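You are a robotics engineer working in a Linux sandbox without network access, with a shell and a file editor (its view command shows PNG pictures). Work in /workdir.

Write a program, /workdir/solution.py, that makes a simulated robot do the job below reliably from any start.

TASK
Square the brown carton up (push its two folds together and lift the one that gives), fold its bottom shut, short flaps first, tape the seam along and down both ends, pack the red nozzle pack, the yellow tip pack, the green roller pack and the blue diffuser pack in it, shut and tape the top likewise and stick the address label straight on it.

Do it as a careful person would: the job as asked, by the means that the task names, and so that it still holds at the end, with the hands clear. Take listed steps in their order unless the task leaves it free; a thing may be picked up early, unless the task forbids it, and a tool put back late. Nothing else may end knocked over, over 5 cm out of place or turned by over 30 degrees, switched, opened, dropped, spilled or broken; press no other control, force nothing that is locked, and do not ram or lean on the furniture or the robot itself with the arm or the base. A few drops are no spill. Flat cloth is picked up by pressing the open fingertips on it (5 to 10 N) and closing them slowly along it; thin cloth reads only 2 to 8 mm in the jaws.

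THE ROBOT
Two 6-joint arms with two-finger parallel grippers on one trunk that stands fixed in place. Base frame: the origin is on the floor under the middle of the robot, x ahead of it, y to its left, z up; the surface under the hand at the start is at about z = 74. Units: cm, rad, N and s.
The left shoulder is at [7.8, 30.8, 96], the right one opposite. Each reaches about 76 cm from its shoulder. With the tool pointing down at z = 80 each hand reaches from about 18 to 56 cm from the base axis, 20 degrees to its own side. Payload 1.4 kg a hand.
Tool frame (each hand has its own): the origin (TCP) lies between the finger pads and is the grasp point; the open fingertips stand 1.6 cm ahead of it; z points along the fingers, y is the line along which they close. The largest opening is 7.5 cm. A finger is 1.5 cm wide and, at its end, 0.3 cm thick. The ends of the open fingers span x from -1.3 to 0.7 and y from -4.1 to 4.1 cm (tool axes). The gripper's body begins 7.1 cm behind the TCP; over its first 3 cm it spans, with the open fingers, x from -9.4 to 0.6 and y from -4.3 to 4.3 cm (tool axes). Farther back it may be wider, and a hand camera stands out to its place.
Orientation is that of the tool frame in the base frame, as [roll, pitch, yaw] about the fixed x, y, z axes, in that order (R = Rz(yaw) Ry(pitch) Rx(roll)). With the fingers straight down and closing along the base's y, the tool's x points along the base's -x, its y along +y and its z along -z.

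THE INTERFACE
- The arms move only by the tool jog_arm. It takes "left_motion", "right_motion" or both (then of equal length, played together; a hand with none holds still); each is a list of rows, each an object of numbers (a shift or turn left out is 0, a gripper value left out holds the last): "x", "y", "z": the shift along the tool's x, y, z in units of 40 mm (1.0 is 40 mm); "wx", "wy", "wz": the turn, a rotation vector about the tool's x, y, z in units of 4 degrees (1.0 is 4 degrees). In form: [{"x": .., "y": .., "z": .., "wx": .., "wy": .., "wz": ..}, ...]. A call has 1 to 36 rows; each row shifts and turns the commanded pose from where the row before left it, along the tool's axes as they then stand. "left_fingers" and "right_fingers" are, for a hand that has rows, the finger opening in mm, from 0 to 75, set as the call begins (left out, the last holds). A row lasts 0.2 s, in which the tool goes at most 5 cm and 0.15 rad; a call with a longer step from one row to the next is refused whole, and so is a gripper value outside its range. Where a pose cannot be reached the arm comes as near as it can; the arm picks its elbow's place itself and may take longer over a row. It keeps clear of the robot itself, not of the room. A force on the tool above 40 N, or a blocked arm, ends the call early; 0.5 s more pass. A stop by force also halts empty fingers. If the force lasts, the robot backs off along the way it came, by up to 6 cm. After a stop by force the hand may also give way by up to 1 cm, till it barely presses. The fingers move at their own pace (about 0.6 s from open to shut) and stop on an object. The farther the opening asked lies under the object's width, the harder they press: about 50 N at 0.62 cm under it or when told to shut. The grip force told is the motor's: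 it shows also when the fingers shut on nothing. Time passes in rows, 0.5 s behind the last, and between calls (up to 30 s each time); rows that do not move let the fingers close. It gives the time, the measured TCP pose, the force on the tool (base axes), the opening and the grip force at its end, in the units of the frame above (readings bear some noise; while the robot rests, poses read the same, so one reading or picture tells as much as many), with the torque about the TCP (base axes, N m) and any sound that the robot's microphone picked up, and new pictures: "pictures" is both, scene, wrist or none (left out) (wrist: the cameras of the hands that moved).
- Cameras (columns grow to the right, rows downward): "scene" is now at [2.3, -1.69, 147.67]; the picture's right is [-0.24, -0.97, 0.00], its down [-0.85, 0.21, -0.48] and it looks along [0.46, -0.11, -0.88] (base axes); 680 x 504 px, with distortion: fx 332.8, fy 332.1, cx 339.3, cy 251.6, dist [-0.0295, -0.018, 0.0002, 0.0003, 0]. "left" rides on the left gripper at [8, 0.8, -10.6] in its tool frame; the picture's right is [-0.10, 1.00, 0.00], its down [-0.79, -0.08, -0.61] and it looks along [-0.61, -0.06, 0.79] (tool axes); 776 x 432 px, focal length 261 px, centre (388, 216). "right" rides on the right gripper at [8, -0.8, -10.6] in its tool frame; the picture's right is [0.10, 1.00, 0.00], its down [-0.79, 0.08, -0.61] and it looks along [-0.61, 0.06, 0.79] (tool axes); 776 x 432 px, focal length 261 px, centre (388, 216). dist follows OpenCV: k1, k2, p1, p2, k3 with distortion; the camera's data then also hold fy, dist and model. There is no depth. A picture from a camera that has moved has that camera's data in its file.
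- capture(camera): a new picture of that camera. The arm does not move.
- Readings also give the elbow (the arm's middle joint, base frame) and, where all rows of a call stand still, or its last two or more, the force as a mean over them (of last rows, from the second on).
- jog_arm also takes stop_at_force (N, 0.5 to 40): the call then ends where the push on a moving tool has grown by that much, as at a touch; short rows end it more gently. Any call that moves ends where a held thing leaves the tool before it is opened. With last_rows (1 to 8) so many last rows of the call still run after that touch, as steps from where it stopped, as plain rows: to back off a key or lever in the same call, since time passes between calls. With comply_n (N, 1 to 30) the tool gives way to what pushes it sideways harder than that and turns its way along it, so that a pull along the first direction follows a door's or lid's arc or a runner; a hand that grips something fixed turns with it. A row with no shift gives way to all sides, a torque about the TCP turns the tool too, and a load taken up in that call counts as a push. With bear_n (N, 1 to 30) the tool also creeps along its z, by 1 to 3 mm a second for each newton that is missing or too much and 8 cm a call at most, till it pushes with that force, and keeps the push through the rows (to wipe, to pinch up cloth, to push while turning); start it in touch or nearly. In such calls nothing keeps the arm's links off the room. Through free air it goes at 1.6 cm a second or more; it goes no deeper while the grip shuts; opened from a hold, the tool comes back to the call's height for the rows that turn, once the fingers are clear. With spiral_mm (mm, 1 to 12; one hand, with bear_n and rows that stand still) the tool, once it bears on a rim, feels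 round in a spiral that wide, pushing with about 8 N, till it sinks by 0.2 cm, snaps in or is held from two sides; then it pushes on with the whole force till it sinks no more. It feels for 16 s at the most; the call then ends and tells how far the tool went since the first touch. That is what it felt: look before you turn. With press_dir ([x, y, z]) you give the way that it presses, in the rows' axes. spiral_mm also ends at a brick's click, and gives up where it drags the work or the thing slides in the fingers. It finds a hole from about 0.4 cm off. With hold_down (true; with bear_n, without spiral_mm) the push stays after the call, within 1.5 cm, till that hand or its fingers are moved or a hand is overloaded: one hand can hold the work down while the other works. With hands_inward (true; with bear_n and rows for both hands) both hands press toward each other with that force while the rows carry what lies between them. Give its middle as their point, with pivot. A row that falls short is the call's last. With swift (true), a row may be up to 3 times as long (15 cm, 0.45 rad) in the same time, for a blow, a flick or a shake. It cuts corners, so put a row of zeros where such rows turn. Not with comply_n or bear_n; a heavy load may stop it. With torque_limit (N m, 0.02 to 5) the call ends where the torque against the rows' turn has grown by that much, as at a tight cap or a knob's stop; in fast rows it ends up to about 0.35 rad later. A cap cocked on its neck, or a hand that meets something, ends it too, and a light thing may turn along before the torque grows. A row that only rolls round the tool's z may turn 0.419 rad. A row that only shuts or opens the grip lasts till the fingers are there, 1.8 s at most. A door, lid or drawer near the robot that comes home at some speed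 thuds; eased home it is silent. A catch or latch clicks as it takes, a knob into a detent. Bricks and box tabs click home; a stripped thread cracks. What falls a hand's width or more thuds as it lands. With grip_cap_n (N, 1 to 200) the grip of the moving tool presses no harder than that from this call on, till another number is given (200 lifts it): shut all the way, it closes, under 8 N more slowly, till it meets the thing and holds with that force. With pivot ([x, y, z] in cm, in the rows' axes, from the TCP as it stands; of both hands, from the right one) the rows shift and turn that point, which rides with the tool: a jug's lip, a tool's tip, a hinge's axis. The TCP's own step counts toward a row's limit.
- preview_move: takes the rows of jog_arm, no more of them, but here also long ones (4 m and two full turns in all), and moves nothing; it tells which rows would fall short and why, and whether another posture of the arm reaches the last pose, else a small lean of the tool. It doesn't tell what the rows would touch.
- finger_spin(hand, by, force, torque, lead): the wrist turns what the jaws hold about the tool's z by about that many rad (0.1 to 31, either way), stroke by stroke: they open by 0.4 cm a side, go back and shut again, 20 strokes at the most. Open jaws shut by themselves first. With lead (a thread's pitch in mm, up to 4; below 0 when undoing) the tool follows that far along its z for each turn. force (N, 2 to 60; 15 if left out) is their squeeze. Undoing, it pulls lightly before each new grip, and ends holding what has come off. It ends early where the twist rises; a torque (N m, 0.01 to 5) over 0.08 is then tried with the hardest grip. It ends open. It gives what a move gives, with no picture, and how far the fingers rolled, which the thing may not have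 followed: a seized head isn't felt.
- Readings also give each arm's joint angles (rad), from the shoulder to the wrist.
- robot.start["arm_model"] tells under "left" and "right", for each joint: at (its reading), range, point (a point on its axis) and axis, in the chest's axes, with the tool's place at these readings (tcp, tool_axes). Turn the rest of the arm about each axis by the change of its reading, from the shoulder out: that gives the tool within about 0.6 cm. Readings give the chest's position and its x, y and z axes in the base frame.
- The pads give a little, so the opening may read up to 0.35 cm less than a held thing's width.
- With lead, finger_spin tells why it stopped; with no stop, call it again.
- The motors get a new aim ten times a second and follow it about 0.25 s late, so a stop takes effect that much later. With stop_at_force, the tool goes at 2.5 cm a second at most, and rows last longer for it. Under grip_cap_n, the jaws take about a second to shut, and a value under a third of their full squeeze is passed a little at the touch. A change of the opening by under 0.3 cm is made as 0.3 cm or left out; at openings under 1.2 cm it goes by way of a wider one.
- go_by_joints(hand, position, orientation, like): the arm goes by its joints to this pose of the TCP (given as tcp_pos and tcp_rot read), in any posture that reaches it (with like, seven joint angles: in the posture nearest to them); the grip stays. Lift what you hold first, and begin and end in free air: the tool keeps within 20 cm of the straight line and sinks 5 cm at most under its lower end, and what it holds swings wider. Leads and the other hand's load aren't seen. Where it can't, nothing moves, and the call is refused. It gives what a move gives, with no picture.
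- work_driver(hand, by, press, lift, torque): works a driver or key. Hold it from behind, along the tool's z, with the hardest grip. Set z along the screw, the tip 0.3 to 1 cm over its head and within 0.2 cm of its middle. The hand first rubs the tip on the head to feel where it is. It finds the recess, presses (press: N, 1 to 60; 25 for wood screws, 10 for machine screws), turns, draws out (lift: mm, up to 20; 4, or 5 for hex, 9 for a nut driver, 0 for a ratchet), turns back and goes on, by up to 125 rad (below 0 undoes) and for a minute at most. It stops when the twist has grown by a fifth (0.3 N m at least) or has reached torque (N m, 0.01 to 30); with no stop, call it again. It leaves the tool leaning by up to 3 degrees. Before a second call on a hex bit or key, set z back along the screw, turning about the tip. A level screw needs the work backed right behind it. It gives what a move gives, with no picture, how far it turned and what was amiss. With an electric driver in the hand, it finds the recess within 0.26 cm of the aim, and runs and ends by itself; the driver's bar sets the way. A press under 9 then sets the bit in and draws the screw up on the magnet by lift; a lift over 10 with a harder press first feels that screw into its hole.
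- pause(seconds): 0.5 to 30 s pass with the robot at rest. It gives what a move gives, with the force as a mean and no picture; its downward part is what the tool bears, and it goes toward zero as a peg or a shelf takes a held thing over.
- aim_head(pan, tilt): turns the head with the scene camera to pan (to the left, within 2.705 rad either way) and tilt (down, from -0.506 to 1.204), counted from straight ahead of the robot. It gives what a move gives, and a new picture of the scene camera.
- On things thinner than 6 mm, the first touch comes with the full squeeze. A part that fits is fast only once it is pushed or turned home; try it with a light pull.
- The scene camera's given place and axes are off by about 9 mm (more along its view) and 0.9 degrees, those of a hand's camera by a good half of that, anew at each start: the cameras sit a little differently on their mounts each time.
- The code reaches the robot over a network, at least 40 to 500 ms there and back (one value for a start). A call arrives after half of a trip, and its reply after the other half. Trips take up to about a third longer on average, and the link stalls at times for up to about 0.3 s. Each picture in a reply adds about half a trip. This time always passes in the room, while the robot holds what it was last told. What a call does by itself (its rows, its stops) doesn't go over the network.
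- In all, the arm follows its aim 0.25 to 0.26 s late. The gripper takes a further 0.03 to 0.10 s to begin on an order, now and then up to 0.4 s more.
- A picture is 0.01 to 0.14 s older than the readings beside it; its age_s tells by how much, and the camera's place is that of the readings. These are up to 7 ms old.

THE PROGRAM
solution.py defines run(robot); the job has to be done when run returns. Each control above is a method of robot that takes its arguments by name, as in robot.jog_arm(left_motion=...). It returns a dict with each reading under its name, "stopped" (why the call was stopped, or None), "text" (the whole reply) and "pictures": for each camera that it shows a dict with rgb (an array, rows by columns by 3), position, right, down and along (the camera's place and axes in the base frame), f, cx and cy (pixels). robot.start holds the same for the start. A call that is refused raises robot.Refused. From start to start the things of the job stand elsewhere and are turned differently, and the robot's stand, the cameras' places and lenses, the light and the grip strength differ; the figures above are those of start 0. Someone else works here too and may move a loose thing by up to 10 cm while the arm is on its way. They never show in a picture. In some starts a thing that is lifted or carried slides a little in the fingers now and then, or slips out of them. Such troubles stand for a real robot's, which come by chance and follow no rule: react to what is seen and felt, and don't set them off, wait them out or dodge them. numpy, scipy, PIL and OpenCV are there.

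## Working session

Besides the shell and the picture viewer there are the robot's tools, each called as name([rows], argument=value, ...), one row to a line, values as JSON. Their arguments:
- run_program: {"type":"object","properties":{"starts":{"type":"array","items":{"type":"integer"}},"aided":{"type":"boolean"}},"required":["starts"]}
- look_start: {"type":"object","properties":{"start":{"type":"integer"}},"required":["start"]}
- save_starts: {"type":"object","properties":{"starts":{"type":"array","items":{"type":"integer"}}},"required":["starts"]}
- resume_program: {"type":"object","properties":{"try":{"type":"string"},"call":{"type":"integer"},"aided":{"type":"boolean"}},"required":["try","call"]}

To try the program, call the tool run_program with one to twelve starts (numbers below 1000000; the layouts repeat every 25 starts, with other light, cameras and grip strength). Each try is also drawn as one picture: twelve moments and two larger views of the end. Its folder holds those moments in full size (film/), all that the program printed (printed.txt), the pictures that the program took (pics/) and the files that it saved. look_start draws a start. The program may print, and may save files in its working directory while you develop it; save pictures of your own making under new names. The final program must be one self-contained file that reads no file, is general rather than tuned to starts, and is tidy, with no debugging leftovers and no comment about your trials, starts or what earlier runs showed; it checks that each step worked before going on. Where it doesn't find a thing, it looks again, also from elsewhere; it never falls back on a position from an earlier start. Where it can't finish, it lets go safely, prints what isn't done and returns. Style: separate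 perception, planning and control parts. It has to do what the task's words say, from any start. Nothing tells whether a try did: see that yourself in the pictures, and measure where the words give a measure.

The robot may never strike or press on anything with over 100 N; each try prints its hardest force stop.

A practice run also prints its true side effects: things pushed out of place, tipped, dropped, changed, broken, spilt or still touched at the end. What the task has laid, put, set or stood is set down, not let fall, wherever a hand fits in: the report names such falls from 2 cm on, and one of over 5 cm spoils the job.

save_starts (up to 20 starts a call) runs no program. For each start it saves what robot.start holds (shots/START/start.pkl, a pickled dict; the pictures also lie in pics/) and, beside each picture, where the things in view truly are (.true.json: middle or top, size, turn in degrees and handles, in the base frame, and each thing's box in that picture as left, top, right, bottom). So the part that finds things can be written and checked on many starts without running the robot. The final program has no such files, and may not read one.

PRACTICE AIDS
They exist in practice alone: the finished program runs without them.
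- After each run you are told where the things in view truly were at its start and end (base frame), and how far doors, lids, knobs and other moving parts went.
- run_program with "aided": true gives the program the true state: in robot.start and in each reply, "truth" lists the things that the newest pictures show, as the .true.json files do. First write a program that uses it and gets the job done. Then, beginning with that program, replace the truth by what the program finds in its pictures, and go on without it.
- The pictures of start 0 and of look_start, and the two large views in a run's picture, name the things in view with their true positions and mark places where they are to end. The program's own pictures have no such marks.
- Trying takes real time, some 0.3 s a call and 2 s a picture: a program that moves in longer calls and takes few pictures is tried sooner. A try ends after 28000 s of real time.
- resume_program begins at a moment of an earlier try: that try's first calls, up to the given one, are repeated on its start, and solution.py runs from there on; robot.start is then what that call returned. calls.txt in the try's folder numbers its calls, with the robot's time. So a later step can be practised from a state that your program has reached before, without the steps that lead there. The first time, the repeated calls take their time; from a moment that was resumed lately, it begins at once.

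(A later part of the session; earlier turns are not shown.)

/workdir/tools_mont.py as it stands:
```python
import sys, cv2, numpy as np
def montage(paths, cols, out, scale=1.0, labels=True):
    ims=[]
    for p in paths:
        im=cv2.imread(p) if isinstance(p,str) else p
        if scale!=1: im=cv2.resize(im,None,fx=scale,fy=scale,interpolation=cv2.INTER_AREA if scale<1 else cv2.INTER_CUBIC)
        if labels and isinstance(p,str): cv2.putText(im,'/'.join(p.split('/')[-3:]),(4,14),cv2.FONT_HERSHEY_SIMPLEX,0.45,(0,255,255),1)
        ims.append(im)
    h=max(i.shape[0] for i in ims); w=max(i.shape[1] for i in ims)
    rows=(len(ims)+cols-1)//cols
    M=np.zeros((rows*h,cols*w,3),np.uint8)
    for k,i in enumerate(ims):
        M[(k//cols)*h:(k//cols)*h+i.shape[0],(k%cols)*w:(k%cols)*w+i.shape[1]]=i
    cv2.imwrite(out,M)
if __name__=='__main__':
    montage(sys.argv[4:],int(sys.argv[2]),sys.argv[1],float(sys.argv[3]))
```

```bash
cd /workdir; cp -r src src_bak12; wc -l src/*.py; sed -n 600,790p src/e_job.py
```

```text
   345 src/a_geometry.py
   542 src/b_perception.py
   133 src/c_planning.py
   650 src/c_poses.py
   186 src/d_control.py
   842 src/e_job.py
  2698 total
        self.gun_rest, bench.gun, arms.load["right"] = bench.gun, None, GUN_IN_HAND
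        arms.move({"right": carrying(gun_grasp_pose(self.gun_rest, 8.0))}, step=1.3)

    def put_gun(self):
        arms = self.arms
        high, low, down = (carrying(gun_grasp_pose(self.gun_rest, height)) for height in (8.0, 2.5, 0.0))
        arms.travel({"right": high}, self.bench.blocks())
        arms.move({"right": low}, step=1.5)
        arms.move({"right": [down, gun_grasp_pose(self.gun_rest, -0.3)]}, step=0.5)
        self.bench.gun, self.gun_rest = self.gun_rest, None
        arms.let_go("right", 6.0)
        arms.move({"right": shifted(arms.aim["right"], UP * 7.0)}, step=2.0)

    def lift_left_hand(self):
        self.arms.move({"left": [self.arms.pose("left"), shifted(self.arms.pose("left"), vec(0, 2.0, 4.5))]}, step=1.3)

    def see_shut_box(self, top):
        """The box with its flaps down, as a view and a frame; the frame stays as it was if the box is not clearly seen."""
        view, bench = self.eyes.scene(), self.bench
        fit = find_carton(view, bench.table, shut_form(top), bench.carton)
        if trusted(fit) and alike(on_table(*fit.values), bench.carton, 5.0, 15.0):
            bench.carton = on_table(*fit.values)
        return view, bench.carton

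    def tape(self, top):
        arms, bench = self.arms, self.bench
        self.fold_long_flaps(top)
        self.shift_for_taping(top, 3.5, 8.0, 0.04)
        self.take_gun()
        self.see_carton()
        roller = Roller(arms, bench.carton)
        along, height, lean = LINING_UP
        arms.travel({"right": taping_pose(roller.box, (0, along, top + height), lean, force=(0, 0))}, bench.blocks())
        roller.go(along, top + height, lean, learn=(0.7, 0.7, 0.7))
        fit = find_roller(self.eyes.scene(), roller.gun())
        expect(fit.seen > 0.5 and norm(fit.values[:2]) < 4.0, "the gun does not sit right in the hand")
        roller.correct(roller.box.R.T @ vec(*fit.values[:2], 0))
        self.unfolded = list(LONG_FLAPS)
        self.hold_flaps(top)
        roller.box = self.see_shut_box(top)[1]
        self.tape_first_end(roller, top)
        self.unfolded = []
        self.tape_seam(roller, top)
        unbroken = self.tape_second_end(roller, top)
        self.lift_left_hand()
        self.park("left")
        self.put_gun()
        self.park()
        seam, end = taped_share(*self.see_shut_box(top), top)
        self.unfolded = list(LONG_FLAPS) if seam < 0.4 else []
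        expect(unbroken and seam > 0.8 and end >= 3.0, "the tape does not cover the seam and the ends")
        bench.form = shut_form(top)

    def hold_flaps(self, top):
        """Presses both long flaps down with the open left hand, once its camera has brought it over the gap between them."""
        arms, box, hinge = self.arms, self.bench.carton, top + FLAPS[-1].rise
        self.approach({"left": straddle_pose(box, hinge + 9.0)}, {"left": FULL_OPENING})
        gap = find_flap_gap(self.eyes.hand("left"), box, hinge)
        if gap.seen > 1.15:
            expect(gap.values[1] < 6.3, "a long flap has sprung back too far")
            box = shifted(box, box.R @ AHEAD * gap.values[0])
        arms.move({"left": [arms.lagging("left", straddle_pose(box, hinge + height)) for height in (7.5, 4.5)]})
        for height, force in ((3.0, 6.0), (1.5, 13.0), (0.3, 18.0)):
            arms.move({"left": straddle_pose(box, hinge + height, force)}, step=0.8)
        expect(-1.5 < arms.point("left")[2] - TABLE - hinge < 2.8, "the long flaps are not held down")
        arms.grip("left", 4.0)

    def tape_first_end(self, roller, top):
        """Sets the tape on the far end and rolls it up to the edge; where it is not heard to unwind, the roller is set anew."""
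        start = top - TAPE_DOWN[top] + 0.6
        for aside in (0.0, 1.2, -2.4):
            roller.correct(AHEAD * aside)
            for _ in range(2):
                roller.go(-WALL - 2.0, start, -10, learn=(0.7, 0.6, 0.6))
            self.arms.heard = ""
            for _ in range(2):
                roller.go(-WALL, start, -10, (6.0, 0.0))
                roller.correct(LEFT * (-WALL - roller.place()[1]))
            for height in np.linspace(start, top - 0.5, 4)[1:]:
                roller.go(-WALL, height, -10, (6.0, 0.0))
            roller.go(-WALL - 1.0, top - 0.5, -10)
            if "rip" in self.arms.heard:
                break
        expect("rip" in self.arms.heard, "the tape does not stick to the far end")
        self.arms.heard = ""

    def tape_seam(self, roller, top):
        arms, bench = self.arms, self.bench
        blocks = bench.blocks("carton") + [box_block(roller.box, top)]
        level = top + ROLLER_RADIUS

        def roll(*steps):
            for along, lean in steps:
                roller.go(along, level, lean, (0.0, -6.0), learn=(0.6, 0.4, 0.0))
                roller.correct(UP * 0.7 * (level - roller.place()[2]))

        for along in (-10.6, -9.8, -9.0):
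            roller.go(roller.place()[1], level + 1.7, -10, learn=(0.6, 0.0, 0.6))
            for _ in range(2):
                roller.go(along, level + 1.7, -10, learn=(0.6, 0.6, 0.6))
            roller.go(along, level, -10, (0.0, -6.0))
            if roller.place()[2] > top + 0.2:
                break
        roll((-9.3, -9), (-7.8, -7), (-6.0, -4), (-4.0, 0))
        self.lift_left_hand()
        arms.travel({"left": Pose(vec(42.0, 38.0, 98.0), pointing(55, -70))}, bench.blocks())
        for steps in (((-2.0, 7),), ((0.0, 15), (1.8, 24)), ((4.0, 35), (6.0, 44), (7.5, 52))):
            fit = find_roller_end(self.eyes.scene(), roller.box, roller.place())
            if fit.seen > 0.35 and abs(fit.values[1]) < 1.5:
                roller.correct(fit.values * (0.8, 0.6, 0.0))
            roll(*steps)
        hold = functools.partial(hold_down_pose, roller.box, top, *plan_hold_down(roller.box, top, roller.roller, bench.fixtures()))
        arms.travel({"left": shifted(hold(), UP * 3.0)}, blocks, keep=2.0)
        for share in (0.4, 0.7, 1.0):
            arms.move({"left": hold(share * HOLD_DOWN_FORCE)})
        for along in (8.8, 10.0):
            roller.go(along, level, 52, (0.0, -6.0), learn=(0.6, 0.4, 0.0))

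    def tape_second_end(self, roller, top):
        """Rolls the tape down the near end and tips the gun till its blade cuts. Returns whether the strip was whole till then."""
        start, end = top - 1.4, top - TAPE_DOWN[top]
        for along, height in ((10.6, top + 2.2), (WALL + 1.5, top + 2.0), (WALL + 1.5, start)):
            roller.go(along, height, 52, learn=(0.6, 0.3, 0.6))
        for _ in range(3):
            roller.go(WALL + 1.2, start, 52, learn=(0.6, 0.3, 0.6))
            roller.go(WALL, start, 52, (-5.0, 0.0))
            before, roller.box = roller.box, self.see_shut_box(top)[1]
            if abs((spot(before, 0, WALL, 0) - roller.box.p) @ roller.box.R @ AHEAD) < 0.7:
                break
        roller.correct(LEFT * np.clip(WALL - roller.place()[1], -2.0, 2.0))
        unbroken = "snap" not in self.arms.heard
        for height in np.linspace(start, end, 4)[1:]:
            roller.go(WALL, height, 52, (-5.0, 0.0), learn=(0.6, 0.0, 0.4))
        self.arms.heard = ""
        for lean in (42, 34, 27, 20, 14):
            roller.go(WALL, end, lean, (-4.5, 0.0))
            if "snap" in self.arms.heard:
                break
        roller.go(WALL + 3.5, end + 0.6, lean)
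        return unbroken

    def return_gun(self):
        bench = self.bench
        for _ in range(3):
            if alike(bench.gun, self.gun_home, 2.0, 12.0):
                return
            frames, tow = expect(plan_tow_home(bench.gun, self.gun_home, bench.blocks("gun"), bench.table), "the gun cannot be put back")
            if alike(bench.gun, frames[-1], 1.2, 5.0):
                break
            self.tow_gun(frames, tow)
        expect(alike(bench.gun, self.gun_home, 4.5, 27.0), "the gun is not back in its place")

    # --- Packing and labelling ---

    def pack(self, name):
        """Puts a pack in its slot. For one that has slipped and is not on the table, the hand's camera looks into the box."""
        arms, bench = self.arms, self.bench
        self.lay_packs_flat()
        self.shift_box(self.station, 2.5, 8.0)
        if name in bench.packs:
            self.take_pack("left", name, expect(plan_pick(name, bench.packs[name], bench.blocks(name)), f"the {name} pack cannot be taken"))
            self.lower_pack(packing_way(bench.carton, SLOTS[name]))
        else:
            arms.travel({"left": peering_pose(bench.carton)}, bench.blocks(), keep=1.5)
            expect(shows_inside(self.eyes.hand("left"), name, bench.carton), f"the {name} pack is not seen in the box")
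        bench.loose.remove(name)

    def lower_pack(self, way):
        arms = self.arms
        arms.travel({"left": way[0]}, self.bench.blocks(), keep=1.5)
        arms.settle({"left": way[0]})
        try:
            arms.move({"left": way[1:-1]}, step=1.3, turn=4.0)
            arms.move({"left": arms.lagging("left", shifted(way[-1], -UP * 0.4))}, step=0.8)
            expect(arms.opening("left") > 2.0, "the pack has slipped")
            expect(arms.pose("left").p[2] < way[-1].p[2] + 4.0, "the pack does not go down into the box")
            self.held = None
            arms.let_go("left", arms.opening("left") + 0.9)
        finally:
            arms.move({"left": [pose for pose in way[-2:0:-1] if pose.p[2] > arms.pose("left").p[2]] + way[:1]}, step=1.7, turn=5.0)

    def stick_label(self):
        arms, bench = self.arms, self.bench
        for _ in range(3):
            place, pinch = expect(plan_label(bench.label, bench.carton, bench.fixtures("label"), bench.table), "the label cannot be reached")
            if place is bench.carton:
                break
            self.shift_box(place)
        label, box = bench.label, bench.carton
        arms.travel({"right": PARKED["right"], "left": label_pose(label, pinch, -2.5)}, bench.blocks(), keep=2.0)
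        arms.settle({"left": label_pose(label, pinch, -2.5)}, {"left": 3.0})
```

```bash
cd /workdir; sed -n 500,620p src/c_poses.py
```

```text
    def rate(place):
        margin = suits(place)
        tow = tow_to(place) if margin > 0 else None
        if tow is None:
            return -1.0
        parts = [part for frame in gun_sweep(starts[tow], place)[1:] for part in gun_blocks(frame)]
        return min(margin, margins[tow] + 0.05, reached(place, tow) + 0.05, edge_distance(table, corners(parts[-2])) / 20,
                   0.1 + (min(gap_between(part, blocks) for part in parts) - room) / 10)

    place = best_of(places, rate, cost)
    return place and (gun_sweep(starts[tow_to(place)], place), tow_to(place))


def plan_tow_ready(gun, blocks, table):
    """A short tow to where the gun can be taken up."""
    places = [shifted(turned_about(gun, GUN_ROLL, turn), vec(x, y, 0)) for x in range(-24, 13, 3) for y in range(-18, 19, 3)
              for turn in range(-21, 90, 7)]
    return plan_tow(gun, places, lambda place: gun_fitness(place, blocks) - 0.07,
                    lambda place: 0.004 * norm(spot(place, *GUN_ROLL) - spot(gun, *GUN_ROLL)) + 0.0012 * angle_between(place.R, gun.R), blocks, table)


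def plan_tow_home(gun, home, blocks, table):
    """A tow back to where the gun was found, as closely as the arm can."""
    places = [shifted(turned_about(home, vec(0, 0, 0), turn), vec(x, y, 0)) for x in (0, -1, -2) for y in (0, 1, 2) for turn in range(0, -21, -4)]
    return plan_tow(gun, places, lambda place: 0.1, lambda place: 0.02 * norm(place.p - home.p) + 0.003 * angle_between(place.R, home.R), blocks, table)


def taping_pose(box, at, lean, roller=GUN_ROLLER, force=None):
    """The right hand when the roller is at a point of the box's frame and the gun's handle leans ahead of it by an angle."""
    way = box.R @ LEFT
    down = -UP * cos(lean) - way * sin(lean)
    R = np.column_stack([down, np.cross(np.cross(UP, way), down), np.cross(UP, way)])
    point = spot(box, *at)
    pose = Pose(point + R @ (GUN_GRASP.p - roller), R @ GUN_GRASP.R)
    if force is None:
        return pose
    return bearing("right", pose, (point + R @ (GUN_MIDDLE - roller), UP * GUN_WEIGHT), (point, box.R @ vec(0, *force)))


def taping_course(box, top, roller=GUN_ROLLER):
    """Some poses of the right hand along the tape's course: before the left hand lets go of the flaps, and at the second end."""
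    first = (LINING_UP, (-WALL - 3.5, -5.5, -10), (-WALL - 1.5, 1.2, -10), (-4.0, 1.2, 0))
    second = ((8.0, 1.2, 52), (WALL + 1.5, 2.0, 52), (WALL, -5.5, 52), (WALL, -5.5, 20), (WALL + 4.0, -5.0, 20))
    return [[taping_pose(box, (0, along, top + height), lean, roller, (0, 0)) for along, height, lean in part] for part in (first, second)]


def hold_down_pose(box, top, along, pitch, azimuth, force=0.0):
    """The shut left hand on the seam; off the seam or far from the roller, it would let the box spin or tip."""
    point = spot(box, 0.0, along, top)
    return bearing("left", placing(point, pointing(pitch, azimuth)), (point, -UP * force))


def hold_down_fitness(box, top, hold, course, blocks):
    """Above zero where the left hand reaches a hold and keeps well clear of the right arm and the gun on their course."""
    pose, pressing = (hold_down_pose(box, top, *hold, force) for force in (0.0, HOLD_DOWN_FORCE))
    hand = hand_balls("left", 0.0)
    margin = min(fitness("left", [pose, shifted(pose, UP * 3)], hand, blocks, [box_block(box, top)]), reach_margin("left", pressing) + 0.05)
    left, commanded = arm_balls("left", pose, hand), arm_balls("left", pressing, hand)
    for right in course if margin > 0 else ():
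        gun = np.column_stack([right.p + GUN_IN_HAND[:, :3] @ right.R.T, GUN_IN_HAND[:, 3]])
        margin = min(margin, (ball_clearance(commanded, arm_balls("right", right, hand_balls("right", 2.6))) - 3.5) / 25, 0.06 + ball_clearance(gun, left) / 30)
    return margin


def plan_hold_down(box, top, roller, blocks):
    course = taping_course(box, top, roller)[1]
    holds = itertools.product((0.0, -1.5, -3.0, -4.5), (42, 50, 58, 64, 70), range(-120, -45, 10))
    return max(holds, key=lambda hold: min(hold_down_fitness(box, top, hold, course, blocks), 0.13) - 0.0015 * hold[1] + 0.006 * hold[0])


def taping_fitness(box, top, blocks, table):
    """Above zero where the box can be taped; one of its corners may stand out over the table's edge."""
    gun_hand, course = np.vstack([hand_balls("right", 2.6), GUN_IN_HAND]), sum(taping_course(box, top), [])
    margin = min(reach_margin("right", *course), reach_margin("left", straddle_pose(box, top + 9.0), straddle_pose(box, top, 20)),
                 0.06 + edge_distance(table, spot(box, 0, 9.0, 0)) / 25)
    for pose in course if margin > 0 else ():
        balls = arm_balls("right", pose, gun_hand)
        margin = min(margin, (clearance(balls, blocks) - 1.0) / 15, (clearance(balls, ROBOT_BLOCKS) + 4.0) / 25)
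    holds = itertools.product([-3.0], (58, 68), (-115, -100, -85))
    return margin if margin <= 0 else min(margin, max(hold_down_fitness(box, top, hold, course[-5:], blocks) for hold in holds))


def plan_taping_place(station, top, blocks, table):
    """Where and how the box stands while its long flaps are folded and it is taped."""
    def rate(box):
        margin = taping_fitness(box, top, blocks, table)
        if margin <= 0:
            return margin
        swept = min(gap_between(box_block(frame, 1), blocks) for frame in sweep(station, box))
        return min(margin, swept / 15, 0.04 + folding_fitness(box, top, blocks))

    places = [on_table(x, y, yaw) for x in np.arange(38, 51, 1.0) for y in np.arange(-15, 4, 1.5) for yaw in (55, 57, 59, 61)]
    return best_of(places, rate, lambda box: 0.002 * norm(box.p - vec(43.0, -10.0, TABLE)) + 0.002 * abs(yaw_of(box.R) - 59))


# --- The label ---

# How the label is held: the hand's azimuth as seen from the label, how steeply it dips, and the camera's side.
Pinch = namedtuple("Pinch", "swing dip camera")
LABEL_OVERLAP = 1.8


def label_pose(label, pinch, along, height=0.0):
    """The left hand with its fingertips that far onto the label."""
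    tip = spot(label, along - LABEL_LENGTH / 2, 0, FEEDER_HEIGHT + height)
    return placing(tip, leaning(yaw_of(label.R) + pinch.swing, 90 - pinch.dip, pinch.camera))


def laying_pose(box, pinch, back, height, turn=0.0):
    """The left hand holding the label by its end over the box's top."""
    tip = spot(box, 0, LABEL_LENGTH / 2 - LABEL_OVERLAP + back, UPRIGHT + height)
    return placing(tip, leaning(yaw_of(box.R) - 90 + pinch.swing + turn, 90 - max(pinch.dip, 22), pinch.camera))


def plan_label(label, box, blocks, table):
    """A place for the box, best where it stands, and a pinch with which the label can be taken and laid on it; or None."""
    def rate(option):
        place, pinch = option
        solid = box_block(place, UPRIGHT)
        taking = [label_pose(label, pinch, along, height) for along, height in ((LABEL_OVERLAP, 0), (-2.5, 0), (-6, 5))]
        laying = [laying_pose(place, pinch, back, height) for back, height in ((0, 1.2), (0, 7), (7, 3))]
```

```bash
cd /workdir; cat src/d_control.py
```

```text
# =====================================================================================================================
# Control: moving the soft arms and the head, and the steps of the job.
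# =====================================================================================================================

class Trouble(Exception):
    """A step did not work."""


def expect(condition, trouble):
    """Passes on what holds, and raises Trouble for what does not."""
    if not condition:
        raise Trouble(trouble)
    return condition


class Arms:
    """Keeps the commanded pose of both hands and turns tool poses into the robot's rows."""

    def __init__(self, robot):
        self.robot = robot
        self.reply = robot.start
        ARM_ERROR.update(dict.fromkeys(SIDES, NO_ERROR))
        self.aim = {side: self.pose(side) for side in SIDES}
        self.load = {side: np.zeros((0, 4)) for side in SIDES}
        self.heard, self.adrift = "", set()

    def reading(self, side):
        turn = Rotation.from_euler("xyz", self.reply[side + "_tcp_rot"]).as_matrix()
        return Pose(np.array(self.reply[side + "_tcp_pos"], float), turn)

    def pose(self, side):
        return as_true(side, self.reading(side))

    def allow_for(self, side, error):
        """From now on an arm's readings and commands allow for this error."""
        command = as_read(side, self.aim[side])
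        ARM_ERROR[side] = error
        self.aim[side] = as_true(side, command)

    def point(self, side, offset=TIP):
        return spot(self.pose(side), *offset)

    def opening(self, side):
        return float(self.reply[side + "_finger_gap"])

    def hand(self, side):
        return np.vstack([hand_balls(side, round(self.opening(side), 1)), self.load[side]])

    def lagging(self, side, goal):
        """The command for a goal close by, given how far the hand lags behind its command here."""
        now, aim = self.pose(side), self.aim[side]
        return Pose(goal.p + aim.p - now.p, aim.R @ now.R.T @ goal.R)

    def send(self, paths, fingers, options):
        """One call of the robot, with poses as it reads them. Returns whether the hands were sent all the way."""
        call = dict(options)
        ways = {side: [as_read(side, self.aim[side])] + path for side, path in paths.items()}
        for side, way in ways.items():
            steps = [np.r_[a.R.T @ (b.p - a.p), np.degrees(turn_of(a.R.T @ b.R))] / 4.0 for a, b in zip(way, way[1:])]
            call[side + "_motion"] = [dict(zip(("x", "y", "z", "wx", "wy", "wz"), map(float, step))) for step in steps]
        call.update({side + "_fingers": float(np.clip(10 * value, 0, 75)) for side, value in fingers.items()})
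        try:
            self.reply = self.robot.jog_arm(**call)
        except self.robot.Refused as refusal:
            raise Trouble(f"a move was refused: {refusal}") from refusal
        self.heard += str(self.reply.get("heard") or "")
        stopped, short = self.reply["stopped"], "out of reach" in self.reply["text"]
        for side, way in ways.items():
            self.aim[side] = self.anchor(side) if stopped or short else as_true(side, way[-1])
        expect(not stopped, f"a move was stopped: {stopped}")
        return not short

    def anchor(self, side):
        """Where a call has ended early, the robot's own aim is not known; a move by joints to where the hand stands sets it anew.
        If that is refused here, the hand is adrift till the end of its next travel."""
        pose = within_reach(side, self.pose(side))
        p, R = as_read(side, pose)
        self.adrift.add(side)
        with contextlib.suppress(self.robot.Refused):
            self.reply = self.robot.go_by_joints(hand=side, position=p.tolist(), orientation=Rotation.from_matrix(R).as_euler("xyz").tolist(),
                                                 like=np.insert(solve_joints(side, pose)[0], 2, 0.0).tolist())
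            self.adrift.remove(side)
        return pose

    def move(self, goals, step=1.0, turn=3.5, fingers=None, wait=0, **options):
        """Moves hands in step along straight lines through their goals, at most step cm and turn degrees a row."""
        goals = {side: goal if isinstance(goal, list) else [goal] for side, goal in goals.items()}
        at = {side: as_read(side, self.aim[side]) for side in goals}
        paths = {side: [] for side in goals}
        for k in range(max(map(len, goals.values()))):
            to = {side: as_read(side, within_reach(side, goal[min(k, len(goal) - 1)])) for side, goal in goals.items()}
            count = 1 + int(max(max(norm(to[s].p - at[s].p) / step, angle_between(at[s].R, to[s].R) / turn) for s in to))
            for side in to:
                paths[side] += [between(at[side], to[side], (i + 1) / count) for i in range(count)]
            at = to
        paths = {side: path + path[-1:] * wait for side, path in paths.items()}
        return all(self.send({side: path[first:first + 36] for side, path in paths.items()}, fingers or {}, options)
                   for first in range(0, max(map(len, paths.values())), 36))

    def grip(self, side, opening, force=200.0):
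        self.move({side: self.aim[side]}, fingers={side: opening}, wait=3, grip_cap_n=force)

    def let_go(self, side, opening):
        self.load[side] = np.zeros((0, 4))
        self.grip(side, opening)

    def settle(self, goals, fingers=None, tolerance=0.3):
        """Takes out what the hands lag behind their goals, and sets the fingers meanwhile."""
        for _ in range(3):
            again = {}
            for side, goal in goals.items():
                now, aim, goal = self.pose(side), self.aim[side], within_reach(side, goal)
                if norm(goal.p - now.p) > tolerance or side in (fingers or {}):
                    again[side] = Pose(aim.p + np.clip(goal.p - now.p, -1.5, 1.5), between(now, goal, 0.7).R @ now.R.T @ aim.R)
            if again:
                self.move(again, fingers=fingers, wait=1 if fingers else 0)
            fingers = None

    def travel(self, goals, blocks, keep=2.5, shut=True):
        """Brings hands to their goals by ways that keep clear of the blocks and of each other; empty hands shut."""
        goals = {side: goal for side, goal in goals.items() if not alike(goal, self.aim[side], 0.05, 0.2)}
        hands = {side: self.hand(side) for side in SIDES}
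        ways = {}
        for order in itertools.permutations(goals):
            at, ways = dict(self.aim), {}
            for side in order:
                beside = arm_balls(other(side), at[other(side)], hands[other(side)])
                ways[side], at[side] = plan_travel(side, at[side], goals[side], hands[side], blocks, beside, keep), goals[side]
            if all(ways.values()):
                break
        expect(all(ways.values()), "there is no free way for a hand")
        both = len(ways) == 2 and in_step(ways, hands)
        for part in [both] if both else [{side: way} for side, way in ways.items()]:
            fingers = {side: 0.0 for side in part if shut and not len(self.load[side]) and self.opening(side) > 0.2
                       and clearance(arm_balls(side, self.pose(side), hands[side]), blocks) > 0.5}
            expect(self.move(part, step=4.8, turn=8.2, fingers=fingers), "a hand fell short on its way")
        for side in self.adrift & set(goals):
            self.aim[side] = self.anchor(side)
            self.move({side: goals[side]})

    def pause(self, seconds):
        self.reply = self.robot.pause(seconds=seconds)


class Eyes:
    """Takes pictures and finds the things in them."""

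    HEAD_POSES = ((0.0, 1.0), (-0.45, 0.95), (0.35, 1.0))

    def __init__(self, robot, arms):
        self.robot, self.arms = robot, arms
        self.mounts, self.head = dict.fromkeys(("scene", *SIDES), np.zeros(6)), None

    def picture(self, head):
        if head == self.head:
            return self.robot.capture(camera="scene")["pictures"]["scene"]
        self.head = head
        return self.robot.aim_head(pan=head[0], tilt=head[1])["pictures"]["scene"]

    def calibrate(self):
        heads = ((-0.75, 1.1), (0.0, 1.2), (0.75, 1.1), (0.0, 0.65), self.HEAD_POSES[0])
        self.mounts["scene"] = calibrate_head([self.picture(head) for head in heads][::-1])

    def scene(self, head=HEAD_POSES[0]):
        hiding = [arm_balls(side, self.arms.pose(side), hand_balls(side, round(self.arms.opening(side), 1))) for side in SIDES]
        return View(self.picture(head), self.mounts["scene"], np.vstack(hiding))

    def shot(self, side):
        """A hand's pose as read, and the picture of its camera."""
        return self.arms.reading(side), self.robot.capture(camera=side)["pictures"][side]

    def hand(self, side):
        read, picture = self.shot(side)
        return hand_view(picture, read, as_true(side, read), self.mounts[side])

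    def find(self, finders):
        """The fits of those things that are found, each by its finder; for what is missed the head looks again, turned."""
        found = {}
        for head in self.HEAD_POSES:
            if len(found) < len(finders):
                view = self.scene(head)
                fits = {name: finder(view) for name, finder in finders.items() if name not in found}
                found.update({name: fit.values for name, fit in fits.items() if trusted(fit)})
        return found
```

```bash
cd /workdir; cat src/a_geometry.py
```

```text
import contextlib
import functools
import itertools
import math
from collections import namedtuple

import cv2
import numpy as np
from scipy import optimize
from scipy.spatial.transform import Rotation

# =====================================================================================================================
# Geometry: frames, the arms' kinematics and the sizes of the things. Lengths are in cm, angles in degrees unless said.
# =====================================================================================================================

AHEAD, LEFT, UP = np.eye(3)
TABLE = 74.0
SIDES = ("left", "right")
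INWARD = {"left": -1.0, "right": 1.0}

Pose = namedtuple("Pose", "p R")
Block = namedtuple("Block", "centre R half")


def vec(*values):
    return np.array(values, float)


def norm(v):
    return float(np.linalg.norm(v))


def unit(v):
    return np.asarray(v, float) / norm(v)


def sin(angle):
    return math.sin(math.radians(angle))


def cos(angle):
    return math.cos(math.radians(angle))


def wrap(angle, period=360.0):
    return (angle + period / 2) % period - period / 2


def rot_x(angle):
    c, s = cos(angle), sin(angle)
    return np.array([[1, 0, 0], [0, c, -s], [0, s, c]])


def rot_y(angle):
    c, s = cos(angle), sin(angle)
    return np.array([[c, 0, s], [0, 1, 0], [-s, 0, c]])


def rot_z(angle):
    c, s = cos(angle), sin(angle)
    return np.array([[c, -s, 0], [s, c, 0], [0, 0, 1]])


def turn_of(R):
    """The rotation vector (rad) of a rotation matrix."""
    return cv2.Rodrigues(np.asarray(R, float))[0].ravel()


def turned_by(w):
    """The rotation matrix of a rotation vector (rad)."""
    return cv2.Rodrigues(np.asarray(w, float))[0]


def angle_between(Ra, Rb):
    return math.degrees(math.acos(np.clip((np.trace(Ra.T @ Rb) - 1) / 2, -1, 1)))


def pointing(pitch, yaw=0.0, roll=0.0):
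    """Tool axes with the fingers down, then leaning forward by pitch and to the left by roll, then turned by yaw."""
    return rot_z(yaw) @ rot_x(roll) @ rot_y(-pitch) @ np.diag([-1.0, 1.0, -1.0])


def tool_axes(z, x):
    """Tool axes with the fingers along z and the camera's side towards x."""
    z = unit(z)
    x = unit(x - z * np.dot(x, z))
    return np.column_stack([x, np.cross(z, x), z])


def leaning(azimuth, lean, camera):
    """Tool axes with one finger above the other, leaning towards an azimuth, and the camera to the left (1) or right (-1)."""
    return tool_axes(rot_z(azimuth) @ vec(sin(lean), 0, -cos(lean)), rot_z(azimuth) @ LEFT * camera)


TIP = vec(0.0, 0.0, 1.6)
FINGER_THICKNESS, FULL_OPENING = 0.3, 7.5


def finger_edge(sign, opening=0.0):
    """The outer edge of one fingertip, in tool axes."""
    return TIP + LEFT * sign * (opening / 2 + FINGER_THICKNESS)


def placing(point, R, offset=TIP):
    """The tool pose that puts a point of the hand (offset, in tool axes) on a point of the room."""
    return Pose(point - R @ offset, R)


def shifted(pose, shift):
    return Pose(pose.p + shift, pose.R)


def between(a, b, t):
    return Pose(a.p + (b.p - a.p) * t, a.R @ turned_by(turn_of(a.R.T @ b.R) * t))


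# An arm's links, its joints' limits (rad) and their stiffness (N m / rad).
SHOULDER = {side: vec(6.01, -30.0 * INWARD[side], 96.02) for side in SIDES}
SHOULDER_OUT, UPPER_ARM, FOREARM, FOREARM_BEND, WRIST_LINK, HAND_LINK, HAND_CRANK = 2.0, 26.4, 25.225, 0.24, 7.39, 16.64, 4.4
JOINT_LOW = vec(-2.583, -1.536, 0.035, -1.536, 0.035, -2.059)
JOINT_HIGH = vec(3.019, 2.059, 3.054, 1.536, 3.107, 2.059)
JOINT_STIFFNESS = vec(80, 80, 80, 10, 10, 10)
STRAIGHTEST, MOST_LAG = FOREARM_BEND + 0.22, 10.0
CAMERA_HEAD = vec(8.3, 0.8, -11.2)
STAND_FRONT, STAND_TOP = 16.0, 85.5

# How an arm differs from what is read: the offsets of its six joints (rad) and of its shoulder. It is measured at the
# start; poses are the true ones unless said, and joint angles are those that the motors read.
NO_ERROR = np.zeros(9)
ARM_ERROR = dict.fromkeys(SIDES, NO_ERROR)


def solve_joints(side, pose, error=None):
    """The joint angles for a tool pose, and by how much (rad) the tightest joint stays within its limits."""
    m, error = INWARD[side], ARM_ERROR[side] if error is None else error
    wrist = pose.p - HAND_LINK * pose.R[:, 2] - HAND_CRANK * pose.R[:, 0] - SHOULDER[side] - error[6:]
    pan = math.atan2(wrist[1], wrist[0])
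    local = rot_z(-math.degrees(pan)) @ pose.R
    bend = math.asin(min(1.0, max(-1.0, -local[1, 2])))
    pitch = (math.atan2(local[0, 2], local[2, 2]) + 1.0) % (2 * math.pi) - 1.0
    roll = math.atan2(local[1, 0], local[1, 1])
    out = math.hypot(wrist[0], wrist[1]) - SHOULDER_OUT - WRIST_LINK * math.sin(pitch)
    high = wrist[2] - WRIST_LINK * math.cos(pitch)
    span = math.hypot(out, high)
    elbow = math.acos(min(1.0, max(-1.0, (span ** 2 - UPPER_ARM ** 2 - FOREARM ** 2) / (2 * UPPER_ARM * FOREARM))))
    lift = math.atan2(out, high) - math.atan2(FOREARM * math.sin(elbow), UPPER_ARM + FOREARM * math.cos(elbow))
    q = vec(m * pan, lift, elbow + FOREARM_BEND, pitch - lift - elbow - FOREARM_BEND, math.pi / 2 + m * bend, m * roll) - error[:6]
    return q, min((q - JOINT_LOW).min(), (JOINT_HIGH - q).min(), (UPPER_ARM + FOREARM - span) / 12.0)


def arm_chain(side, q, error=None):
    """For joint angles: the places and axes of the six joints, and the tool pose."""
    m, error = INWARD[side], ARM_ERROR[side] if error is None else error
    q, shoulder = q + error[:6], SHOULDER[side] + error[6:]
    plane = rot_z(math.degrees(m * q[0]))
    pitch = q[1] + q[2] + q[3]
    places = [shoulder, shoulder + SHOULDER_OUT * plane[:, 0]]
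    for length, angle in ((UPPER_ARM, q[1]), (FOREARM, q[1] + q[2] - FOREARM_BEND), (WRIST_LINK, pitch)):
        places.append(places[-1] + length * (math.sin(angle) * plane[:, 0] + math.cos(angle) * UP))
    wrist = plane @ rot_y(math.degrees(pitch))
    R = wrist @ rot_x(math.degrees(m * (q[4] - math.pi / 2))) @ rot_z(math.degrees(m * q[5]))
    axes = [m * UP, plane[:, 1], plane[:, 1], plane[:, 1], m * wrist[:, 0], m * R[:, 2]]
    tool = Pose(places[4] + HAND_LINK * R[:, 2] + HAND_CRANK * R[:, 0], R)
    return np.array(places + [places[4]]), np.array(axes), tool


def converted(side, pose, given, wanted):
    """For a tool pose under a given error of the arm, the pose that the same joint angles yield under another."""
    q = solve_joints(side, pose, given)[0]
    a, b = arm_chain(side, q, given)[2], arm_chain(side, q, wanted)[2]
    return Pose(pose.p + b.p - a.p, b.R @ a.R.T @ pose.R)


def as_read(side, pose):
    return converted(side, pose, ARM_ERROR[side], NO_ERROR)


def as_true(side, pose):
    return converted(side, pose, NO_ERROR, ARM_ERROR[side])


def camera_head(side, pose):
    return pose.p + pose.R @ (CAMERA_HEAD * vec(1, -INWARD[side], 1))


def shoulder_room(side, pose):
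    """How far the hand's camera is from meeting the foot of its own arm."""
    x, y, z = camera_head(side, pose) - SHOULDER[side] - ARM_ERROR[side][6:]
    return math.hypot(x, y, max(z, 0)) - 11.0


def reach_margin(side, *poses):
    """How well the arm reaches all these poses, with its camera clear of the robot and the table; below zero it cannot."""
    least = np.inf
    for pose in poses:
        x, _, z = camera_head(side, pose)
        room = min(math.hypot(max(x - STAND_FRONT, 0), max(z - STAND_TOP, 0)) - 3.0, z - TABLE - 3.5, shoulder_room(side, pose))
        least = min(least, solve_joints(side, pose)[1], room / 12.0)
    return least


def within_reach(side, pose):
    """The pose itself, or the one that the arm comes to with its joints held just within their limits."""
    q, margin = solve_joints(side, pose)
    if margin > 0.01 and q[2] > STRAIGHTEST:
        return pose
    q[1] -= max(STRAIGHTEST - q[2], 0) / 2
    q[3] -= max(STRAIGHTEST - q[2], 0) / 2
    q[2] = max(q[2], STRAIGHTEST)
    return arm_chain(side, np.clip(q, JOINT_LOW + 0.012, JOINT_HIGH - 0.012))[2]


def bearing(side, pose, *loads):
    """The command under which the soft arm stands at a pose while the hand exerts forces; a load is (point, force in N).
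    The forces are lessened where the hand would lag so far that the arm counts as blocked."""
    q = solve_joints(side, pose)[0]
    places, axes, tool = arm_chain(side, q)
    torques = sum(np.einsum("ij,ij->i", np.cross((point - places) / 100.0, force), axes) for point, force in loads)
    lag = norm(arm_chain(side, q + torques / JOINT_STIFFNESS)[2].p - tool.p)
    moved = arm_chain(side, q + torques / JOINT_STIFFNESS * MOST_LAG / max(lag, MOST_LAG))[2]
    return Pose(pose.p + moved.p - tool.p, moved.R @ tool.R.T @ pose.R)


def azimuth_of(way):
    return math.degrees(math.atan2(way[1], way[0]))


def yaw_of(R):
    return azimuth_of(R[:, 0])


def azimuth_from(side, point):
    """The direction in which an arm stretches towards a point."""
    return azimuth_of(point - SHOULDER[side])


def on_table(x, y, yaw):
    """A frame that lies on the table."""
    return Pose(vec(x, y, TABLE), rot_z(yaw))


def spot(frame, x, y, z):
    """A point given in a frame."""
    return frame.p + frame.R @ vec(x, y, z)


def block(centre, yaw, size):
    return Block(np.asarray(centre, float), rot_z(yaw), np.asarray(size, float) / 2)


def block_on(frame, size, x=0.0, y=0.0):
    """A block that stands on a frame's plane."""
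    return Block(spot(frame, x, y, size[2] / 2), frame.R, np.asarray(size, float) / 2)


def corners(solid):
    return solid.centre + np.array(list(itertools.product((-1, 1), repeat=3))) * solid.half @ solid.R.T


def clearance(balls, blocks):
    """The least distance between balls and blocks; below zero they overlap."""
    least = np.inf
    for centre, R, half in blocks:
        beyond = np.abs((balls[:, :3] - centre) @ R) - half
        distance = np.linalg.norm(np.maximum(beyond, 0), axis=1) + np.minimum(beyond.max(axis=1), 0)
        least = min(least, (distance - balls[:, 3]).min())
    return least


def gap_between(solid, blocks):
    """The distance along the table between a block that stands on it and those that it cannot pass under; below zero they overlap."""
    across = [np.linspace(-half, half, 2 + int(half)) for half in solid.half[:2]]
    points = [vec(*(solid.centre + solid.R @ vec(x, y, 0))[:2], TABLE, 0.0) for x, y in itertools.product(*across)]
    return clearance(np.array(points), [Block(centre, R, half + UP * 50.0) for centre, R, half in blocks
                                        if centre[2] - half[2] < solid.centre[2] + solid.half[2] + 0.5])


def edge_distance(table, points):
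    """How far the outermost of the points lies within the table's edges."""
    return float((table.half[:2] - np.abs((np.atleast_2d(points) - table.centre) @ table.R)[:, :2]).min())


def within(table, points, margin=0.0):
    return edge_distance(table, points) > margin


def alike(a, b, distance, angle):
    return norm(a.p - b.p) < distance and angle_between(a.R, b.R) < angle


# The carton: its frame lies under its middle, with y along the seam. While it is flat, the frame lies under the middle
# of the lower long wall, with the bottom flaps towards -x and the fold that gives on the -y side.
HALF_WIDTH, HALF_LENGTH, FLAP = 7.85, 11.35, 7.5
HALF_TUBE = 12.55
FLAT_SIZE, FLAT_MIDDLE = (2 * HALF_TUBE, 37.0, 1.0), -7.5
BOTTOM_UP, UPRIGHT = 17.85, 10.45
FOLD_BRACED, FOLD_GIVING, SHORT_WALL = 11.0, -26.0, 15.0

# The upper flaps of the standing box, in the order of folding: the hand that folds it, that hand's sideways lean and its
# opening, the flap's outward direction, how far out and how far above the box's top its hinge lies, its half length,
# the force (N) that folds it and the angle that it springs back to. Two spread fingers keep the box from spinning.
Flap = namedtuple("Flap", "side lean opening out half rise reach force rest")
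SHORT_FLAPS = Flap("left", 18, 0.0, LEFT, 11.15, -0.6, 7.4, 4.8, 90.0), Flap("right", 18, 0.0, -LEFT, 11.15, -0.6, 7.4, 4.8, 90.0)
LONG_FLAPS = Flap("left", 42, 0.0, AHEAD, 7.7, -0.25, 11.0, 7.0, 53.0), Flap("right", 0, 7.4, -AHEAD, 7.7, -0.25, 11.0, 7.0, 53.0)
FLAPS = SHORT_FLAPS + LONG_FLAPS

PACKS = {"red": (8.0, 5.4, 3.0), "yellow": (6.2, 4.2, 2.8), "green": (4.6, 4.6, 3.2), "blue": (7.2, 3.6, 3.0)}

# A pack on the table: the frame under its middle, and its length, width and height as it lies there.
Pack = namedtuple("Pack", "p R size")

# The label's frame lies under its middle, with x towards the back of the feeder.
LABEL_LENGTH, LABEL_WIDTH, FEEDER_HEIGHT = 11.4, 7.6, 7.5

# The tape gun: x runs from the handle to the roller, z along the roll's axis; lying, its middle is at GUN_HEIGHT.
GUN_HEIGHT, TAPE_WIDTH = 2.9, 4.8
GUN_ROLL, ROLL_RADIUS = vec(3.75, 0.85, 0.0), 5.4
GUN_ROLLER, ROLLER_RADIUS = vec(14.15, -5.05, 0.0), 1.2
GUN_HANDLE = Block(vec(-8.7, -1.75, 0.0), np.eye(3), vec(6.3, 1.3, 1.1))


def flat_block(frame):
    return block_on(frame, FLAT_SIZE, y=FLAT_MIDDLE)


def box_block(frame, height):
    return block_on(frame, (2 * HALF_WIDTH, 2 * HALF_LENGTH, height))


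def pack_block(pack):
    return block_on(pack, pack.size)


def feeder_block(label):
    return block_on(label, (11.8, 12.0, FEEDER_HEIGHT), x=2.6)


def label_block(label):
    """The label, which stands out over the feeder's front."""
    return block(spot(label, 0, 0, FEEDER_HEIGHT), yaw_of(label.R), (LABEL_LENGTH + 0.6, LABEL_WIDTH + 2.5, 1.5))


def gun_blocks(frame):
    return [block_on(frame, (12.6, 2.6, 4.0), -8.7, -1.75), block_on(frame, (10.8, 10.8, 5.6), 3.75, 0.85),
            block_on(frame, (8.0, 7.5, 5.8), 12.0, -2.7)]
```

```bash
cd /workdir; cat dev/lib.py; grep -n "TROUBLE\|STEP\|STOPPED\|taped_share\|ARM" runs/115_start24/trace.txt | cut -c1-220 | head -60; ls runs/115_start24 | head; tail -3 runs/115_start24/trace.txt | cut -c1-250
```

```text
import sys,json,pickle,glob,os,time
sys.path.insert(0,'/workdir')
from tools_mont import montage
for f in ('a_geometry','b_perception','c_planning','c_poses'): exec(open(f'/workdir/src/{f}.py').read())
np.set_printoptions(precision=2,suppress=True,linewidth=170)
def pic(path):
    d=json.load(open(path[:-4]+'.json')); d['rgb']=cv2.imread(path)[:,:,::-1].copy(); return d
def truth(s):
    d={}
    for c in ['scene','right','left']:
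        for t in json.load(open(f'/workdir/shots/{s}/pics/000_{c}.true.json'))['things']: d[t['name']]=t
    return d
def overlay(v,parts,k=3,pad=25,im=None):
    im=cv2.resize(v.rgb[:,:,::-1].copy(),None,fx=k,fy=k,interpolation=cv2.INTER_CUBIC)
    for p in parts:
        h=cv2.convexHull(((v.project(p)+.5)*k-.5).astype(np.float32)); cv2.polylines(im,[np.round(h*8).astype(np.int32)],True,(255,255,0),1,cv2.LINE_AA,3)
    P=v.project(np.vstack(parts)); a=np.maximum(P.min(0)-pad,0).astype(int)*k; b=(P.max(0)+pad).astype(int)*k
    return im[a[1]:b[1],a[0]:b[0]]
def load_state(run,key):
    def full(x):
        if not isinstance(x, tuple): return x
        if x[0] == "@form": return globals()[x[1][0]](*x[1][1]) if len(x[1]) > 1 else globals()[x[1][0]]
        if x[0] == "@nt": return globals()[x[1]](*[full(v) for v in x[2]])
        if x[0] == "@np": return np.array(x[1], float).reshape(x[2])
        if x[0] == "@dict": return {k: full(v) for k, v in x[1].items()}
        return {"@list": list, "@tuple": tuple}[x[0]](full(v) for v in x[1])
    st=full(pickle.load(open(f'/workdir/runs/{run}/states.pkl','rb'))[key][2]); b=Bench(); vars(b).update(st['bench']); ARM_ERROR.update(st['job'].get('errors',{})); return b,st['job']

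def P(x,s): return as_true(s,Pose(vec(*x[s+'_tcp_pos']),Rotation.from_euler('xyz',x[s+'_tcp_rot']).as_matrix()))
def load_log(run):
    load_state(run,1); return pickle.load(open(f'/workdir/runs/{run}/log.pkl','rb'))
1:=== STEP 0 finding the things at call 0
55:    ARM left [-0.1  0.1  0.3 -5.2 -0.7  0.4] [-2.   0.4  0.4] [-0.1  0.1  0.1] [ 0.2 -0.3 -0.1]
56:    ARM right [-0.4 -0.2  0.6  0.2 -0.1 -0.7] [ 0.7  0.1 -0.1] [ 0.1 -0.   0.1] [0.2 0.2 0.1]
57:=== STEP 1 squaring the carton up at call 39
126:=== STEP 2 standing it bottom up at call 98
145:=== STEP 3 folding its bottom shut at call 111
192:#147 416 move<fold_flap<fold_long_flaps<fold L[44.1 -7.1 94.8] F[1 0 0] g0.0 R[38.8 -18.3 90. ] F[0 0 0] g7.4 STOPPED stopped in row 5 (left hand): the arm was blocked; the commanded pose is now the measured one | bB
195:TROUBLE a move was stopped: stopped in row 5 (left hand): the arm was blocked; the commanded pose is now the measured one @ send < <genexpr>
220:#166 454 move<fold_flap<fold_long_flaps<fold L[45. -7.2 94.8] F[1 0 0] g0.0 R[39.3 -18.8 90.4] F[-1 0 1] g7.4 STOPPED stopped in row 5 (left hand): the arm was blocked; the commanded pose is now the measured one | C=
223:TROUBLE a move was stopped: stopped in row 5 (left hand): the arm was blocked; the commanded pose is now the measured one @ send < <genexpr>
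268:=== STEP 4 taping its bottom at call 201
380:    taped_share  (np.float64(1.0), np.float64(4.0))
381:=== STEP 5 laying it over at call 297
404:=== STEP 6 standing it upright at call 313
417:=== STEP 7 packing the red pack at call 321
433:=== STEP 8 packing the yellow pack at call 334
450:=== STEP 9 packing the green pack at call 348
465:=== STEP 10 packing the blue pack at call 360
482:=== STEP 11 folding its top shut at call 374
548:=== STEP 12 taping its top at call 426
610:#479 1214 move<tape_seam<tape L[47.8 -12.1 86.4] F[4 -1 1] g0.0 STOPPED stopped in row 2 (left hand): the arm was blocked (hand on something outside); the commanded pose is now the measured one
612:TROUBLE a move was stopped: stopped in row 2 (left hand): the arm was blocked (hand on something outside); the commanded pose is now the measured one @ send < <genexpr>
716:    taped_share  (np.float64(1.0), np.float64(4.0))
717:=== STEP 13 putting the tape gun back at call 570
733:=== STEP 14 sticking the label on at call 583
pics
printed.txt
solution.py
states.pkl
trace.txt
REFUSED move<travel<park<stick_label the controller broke the call off; the robot may have moved
#609 1513 move<free_hands L[46.4 12.7 93.1] F[0 0 2] g0.0 R[44.6 -27.9 87.8] F[2 0 0] g0.0
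REFUSED move<travel<park<free_hands the controller broke the call off; the robot may have moved
```

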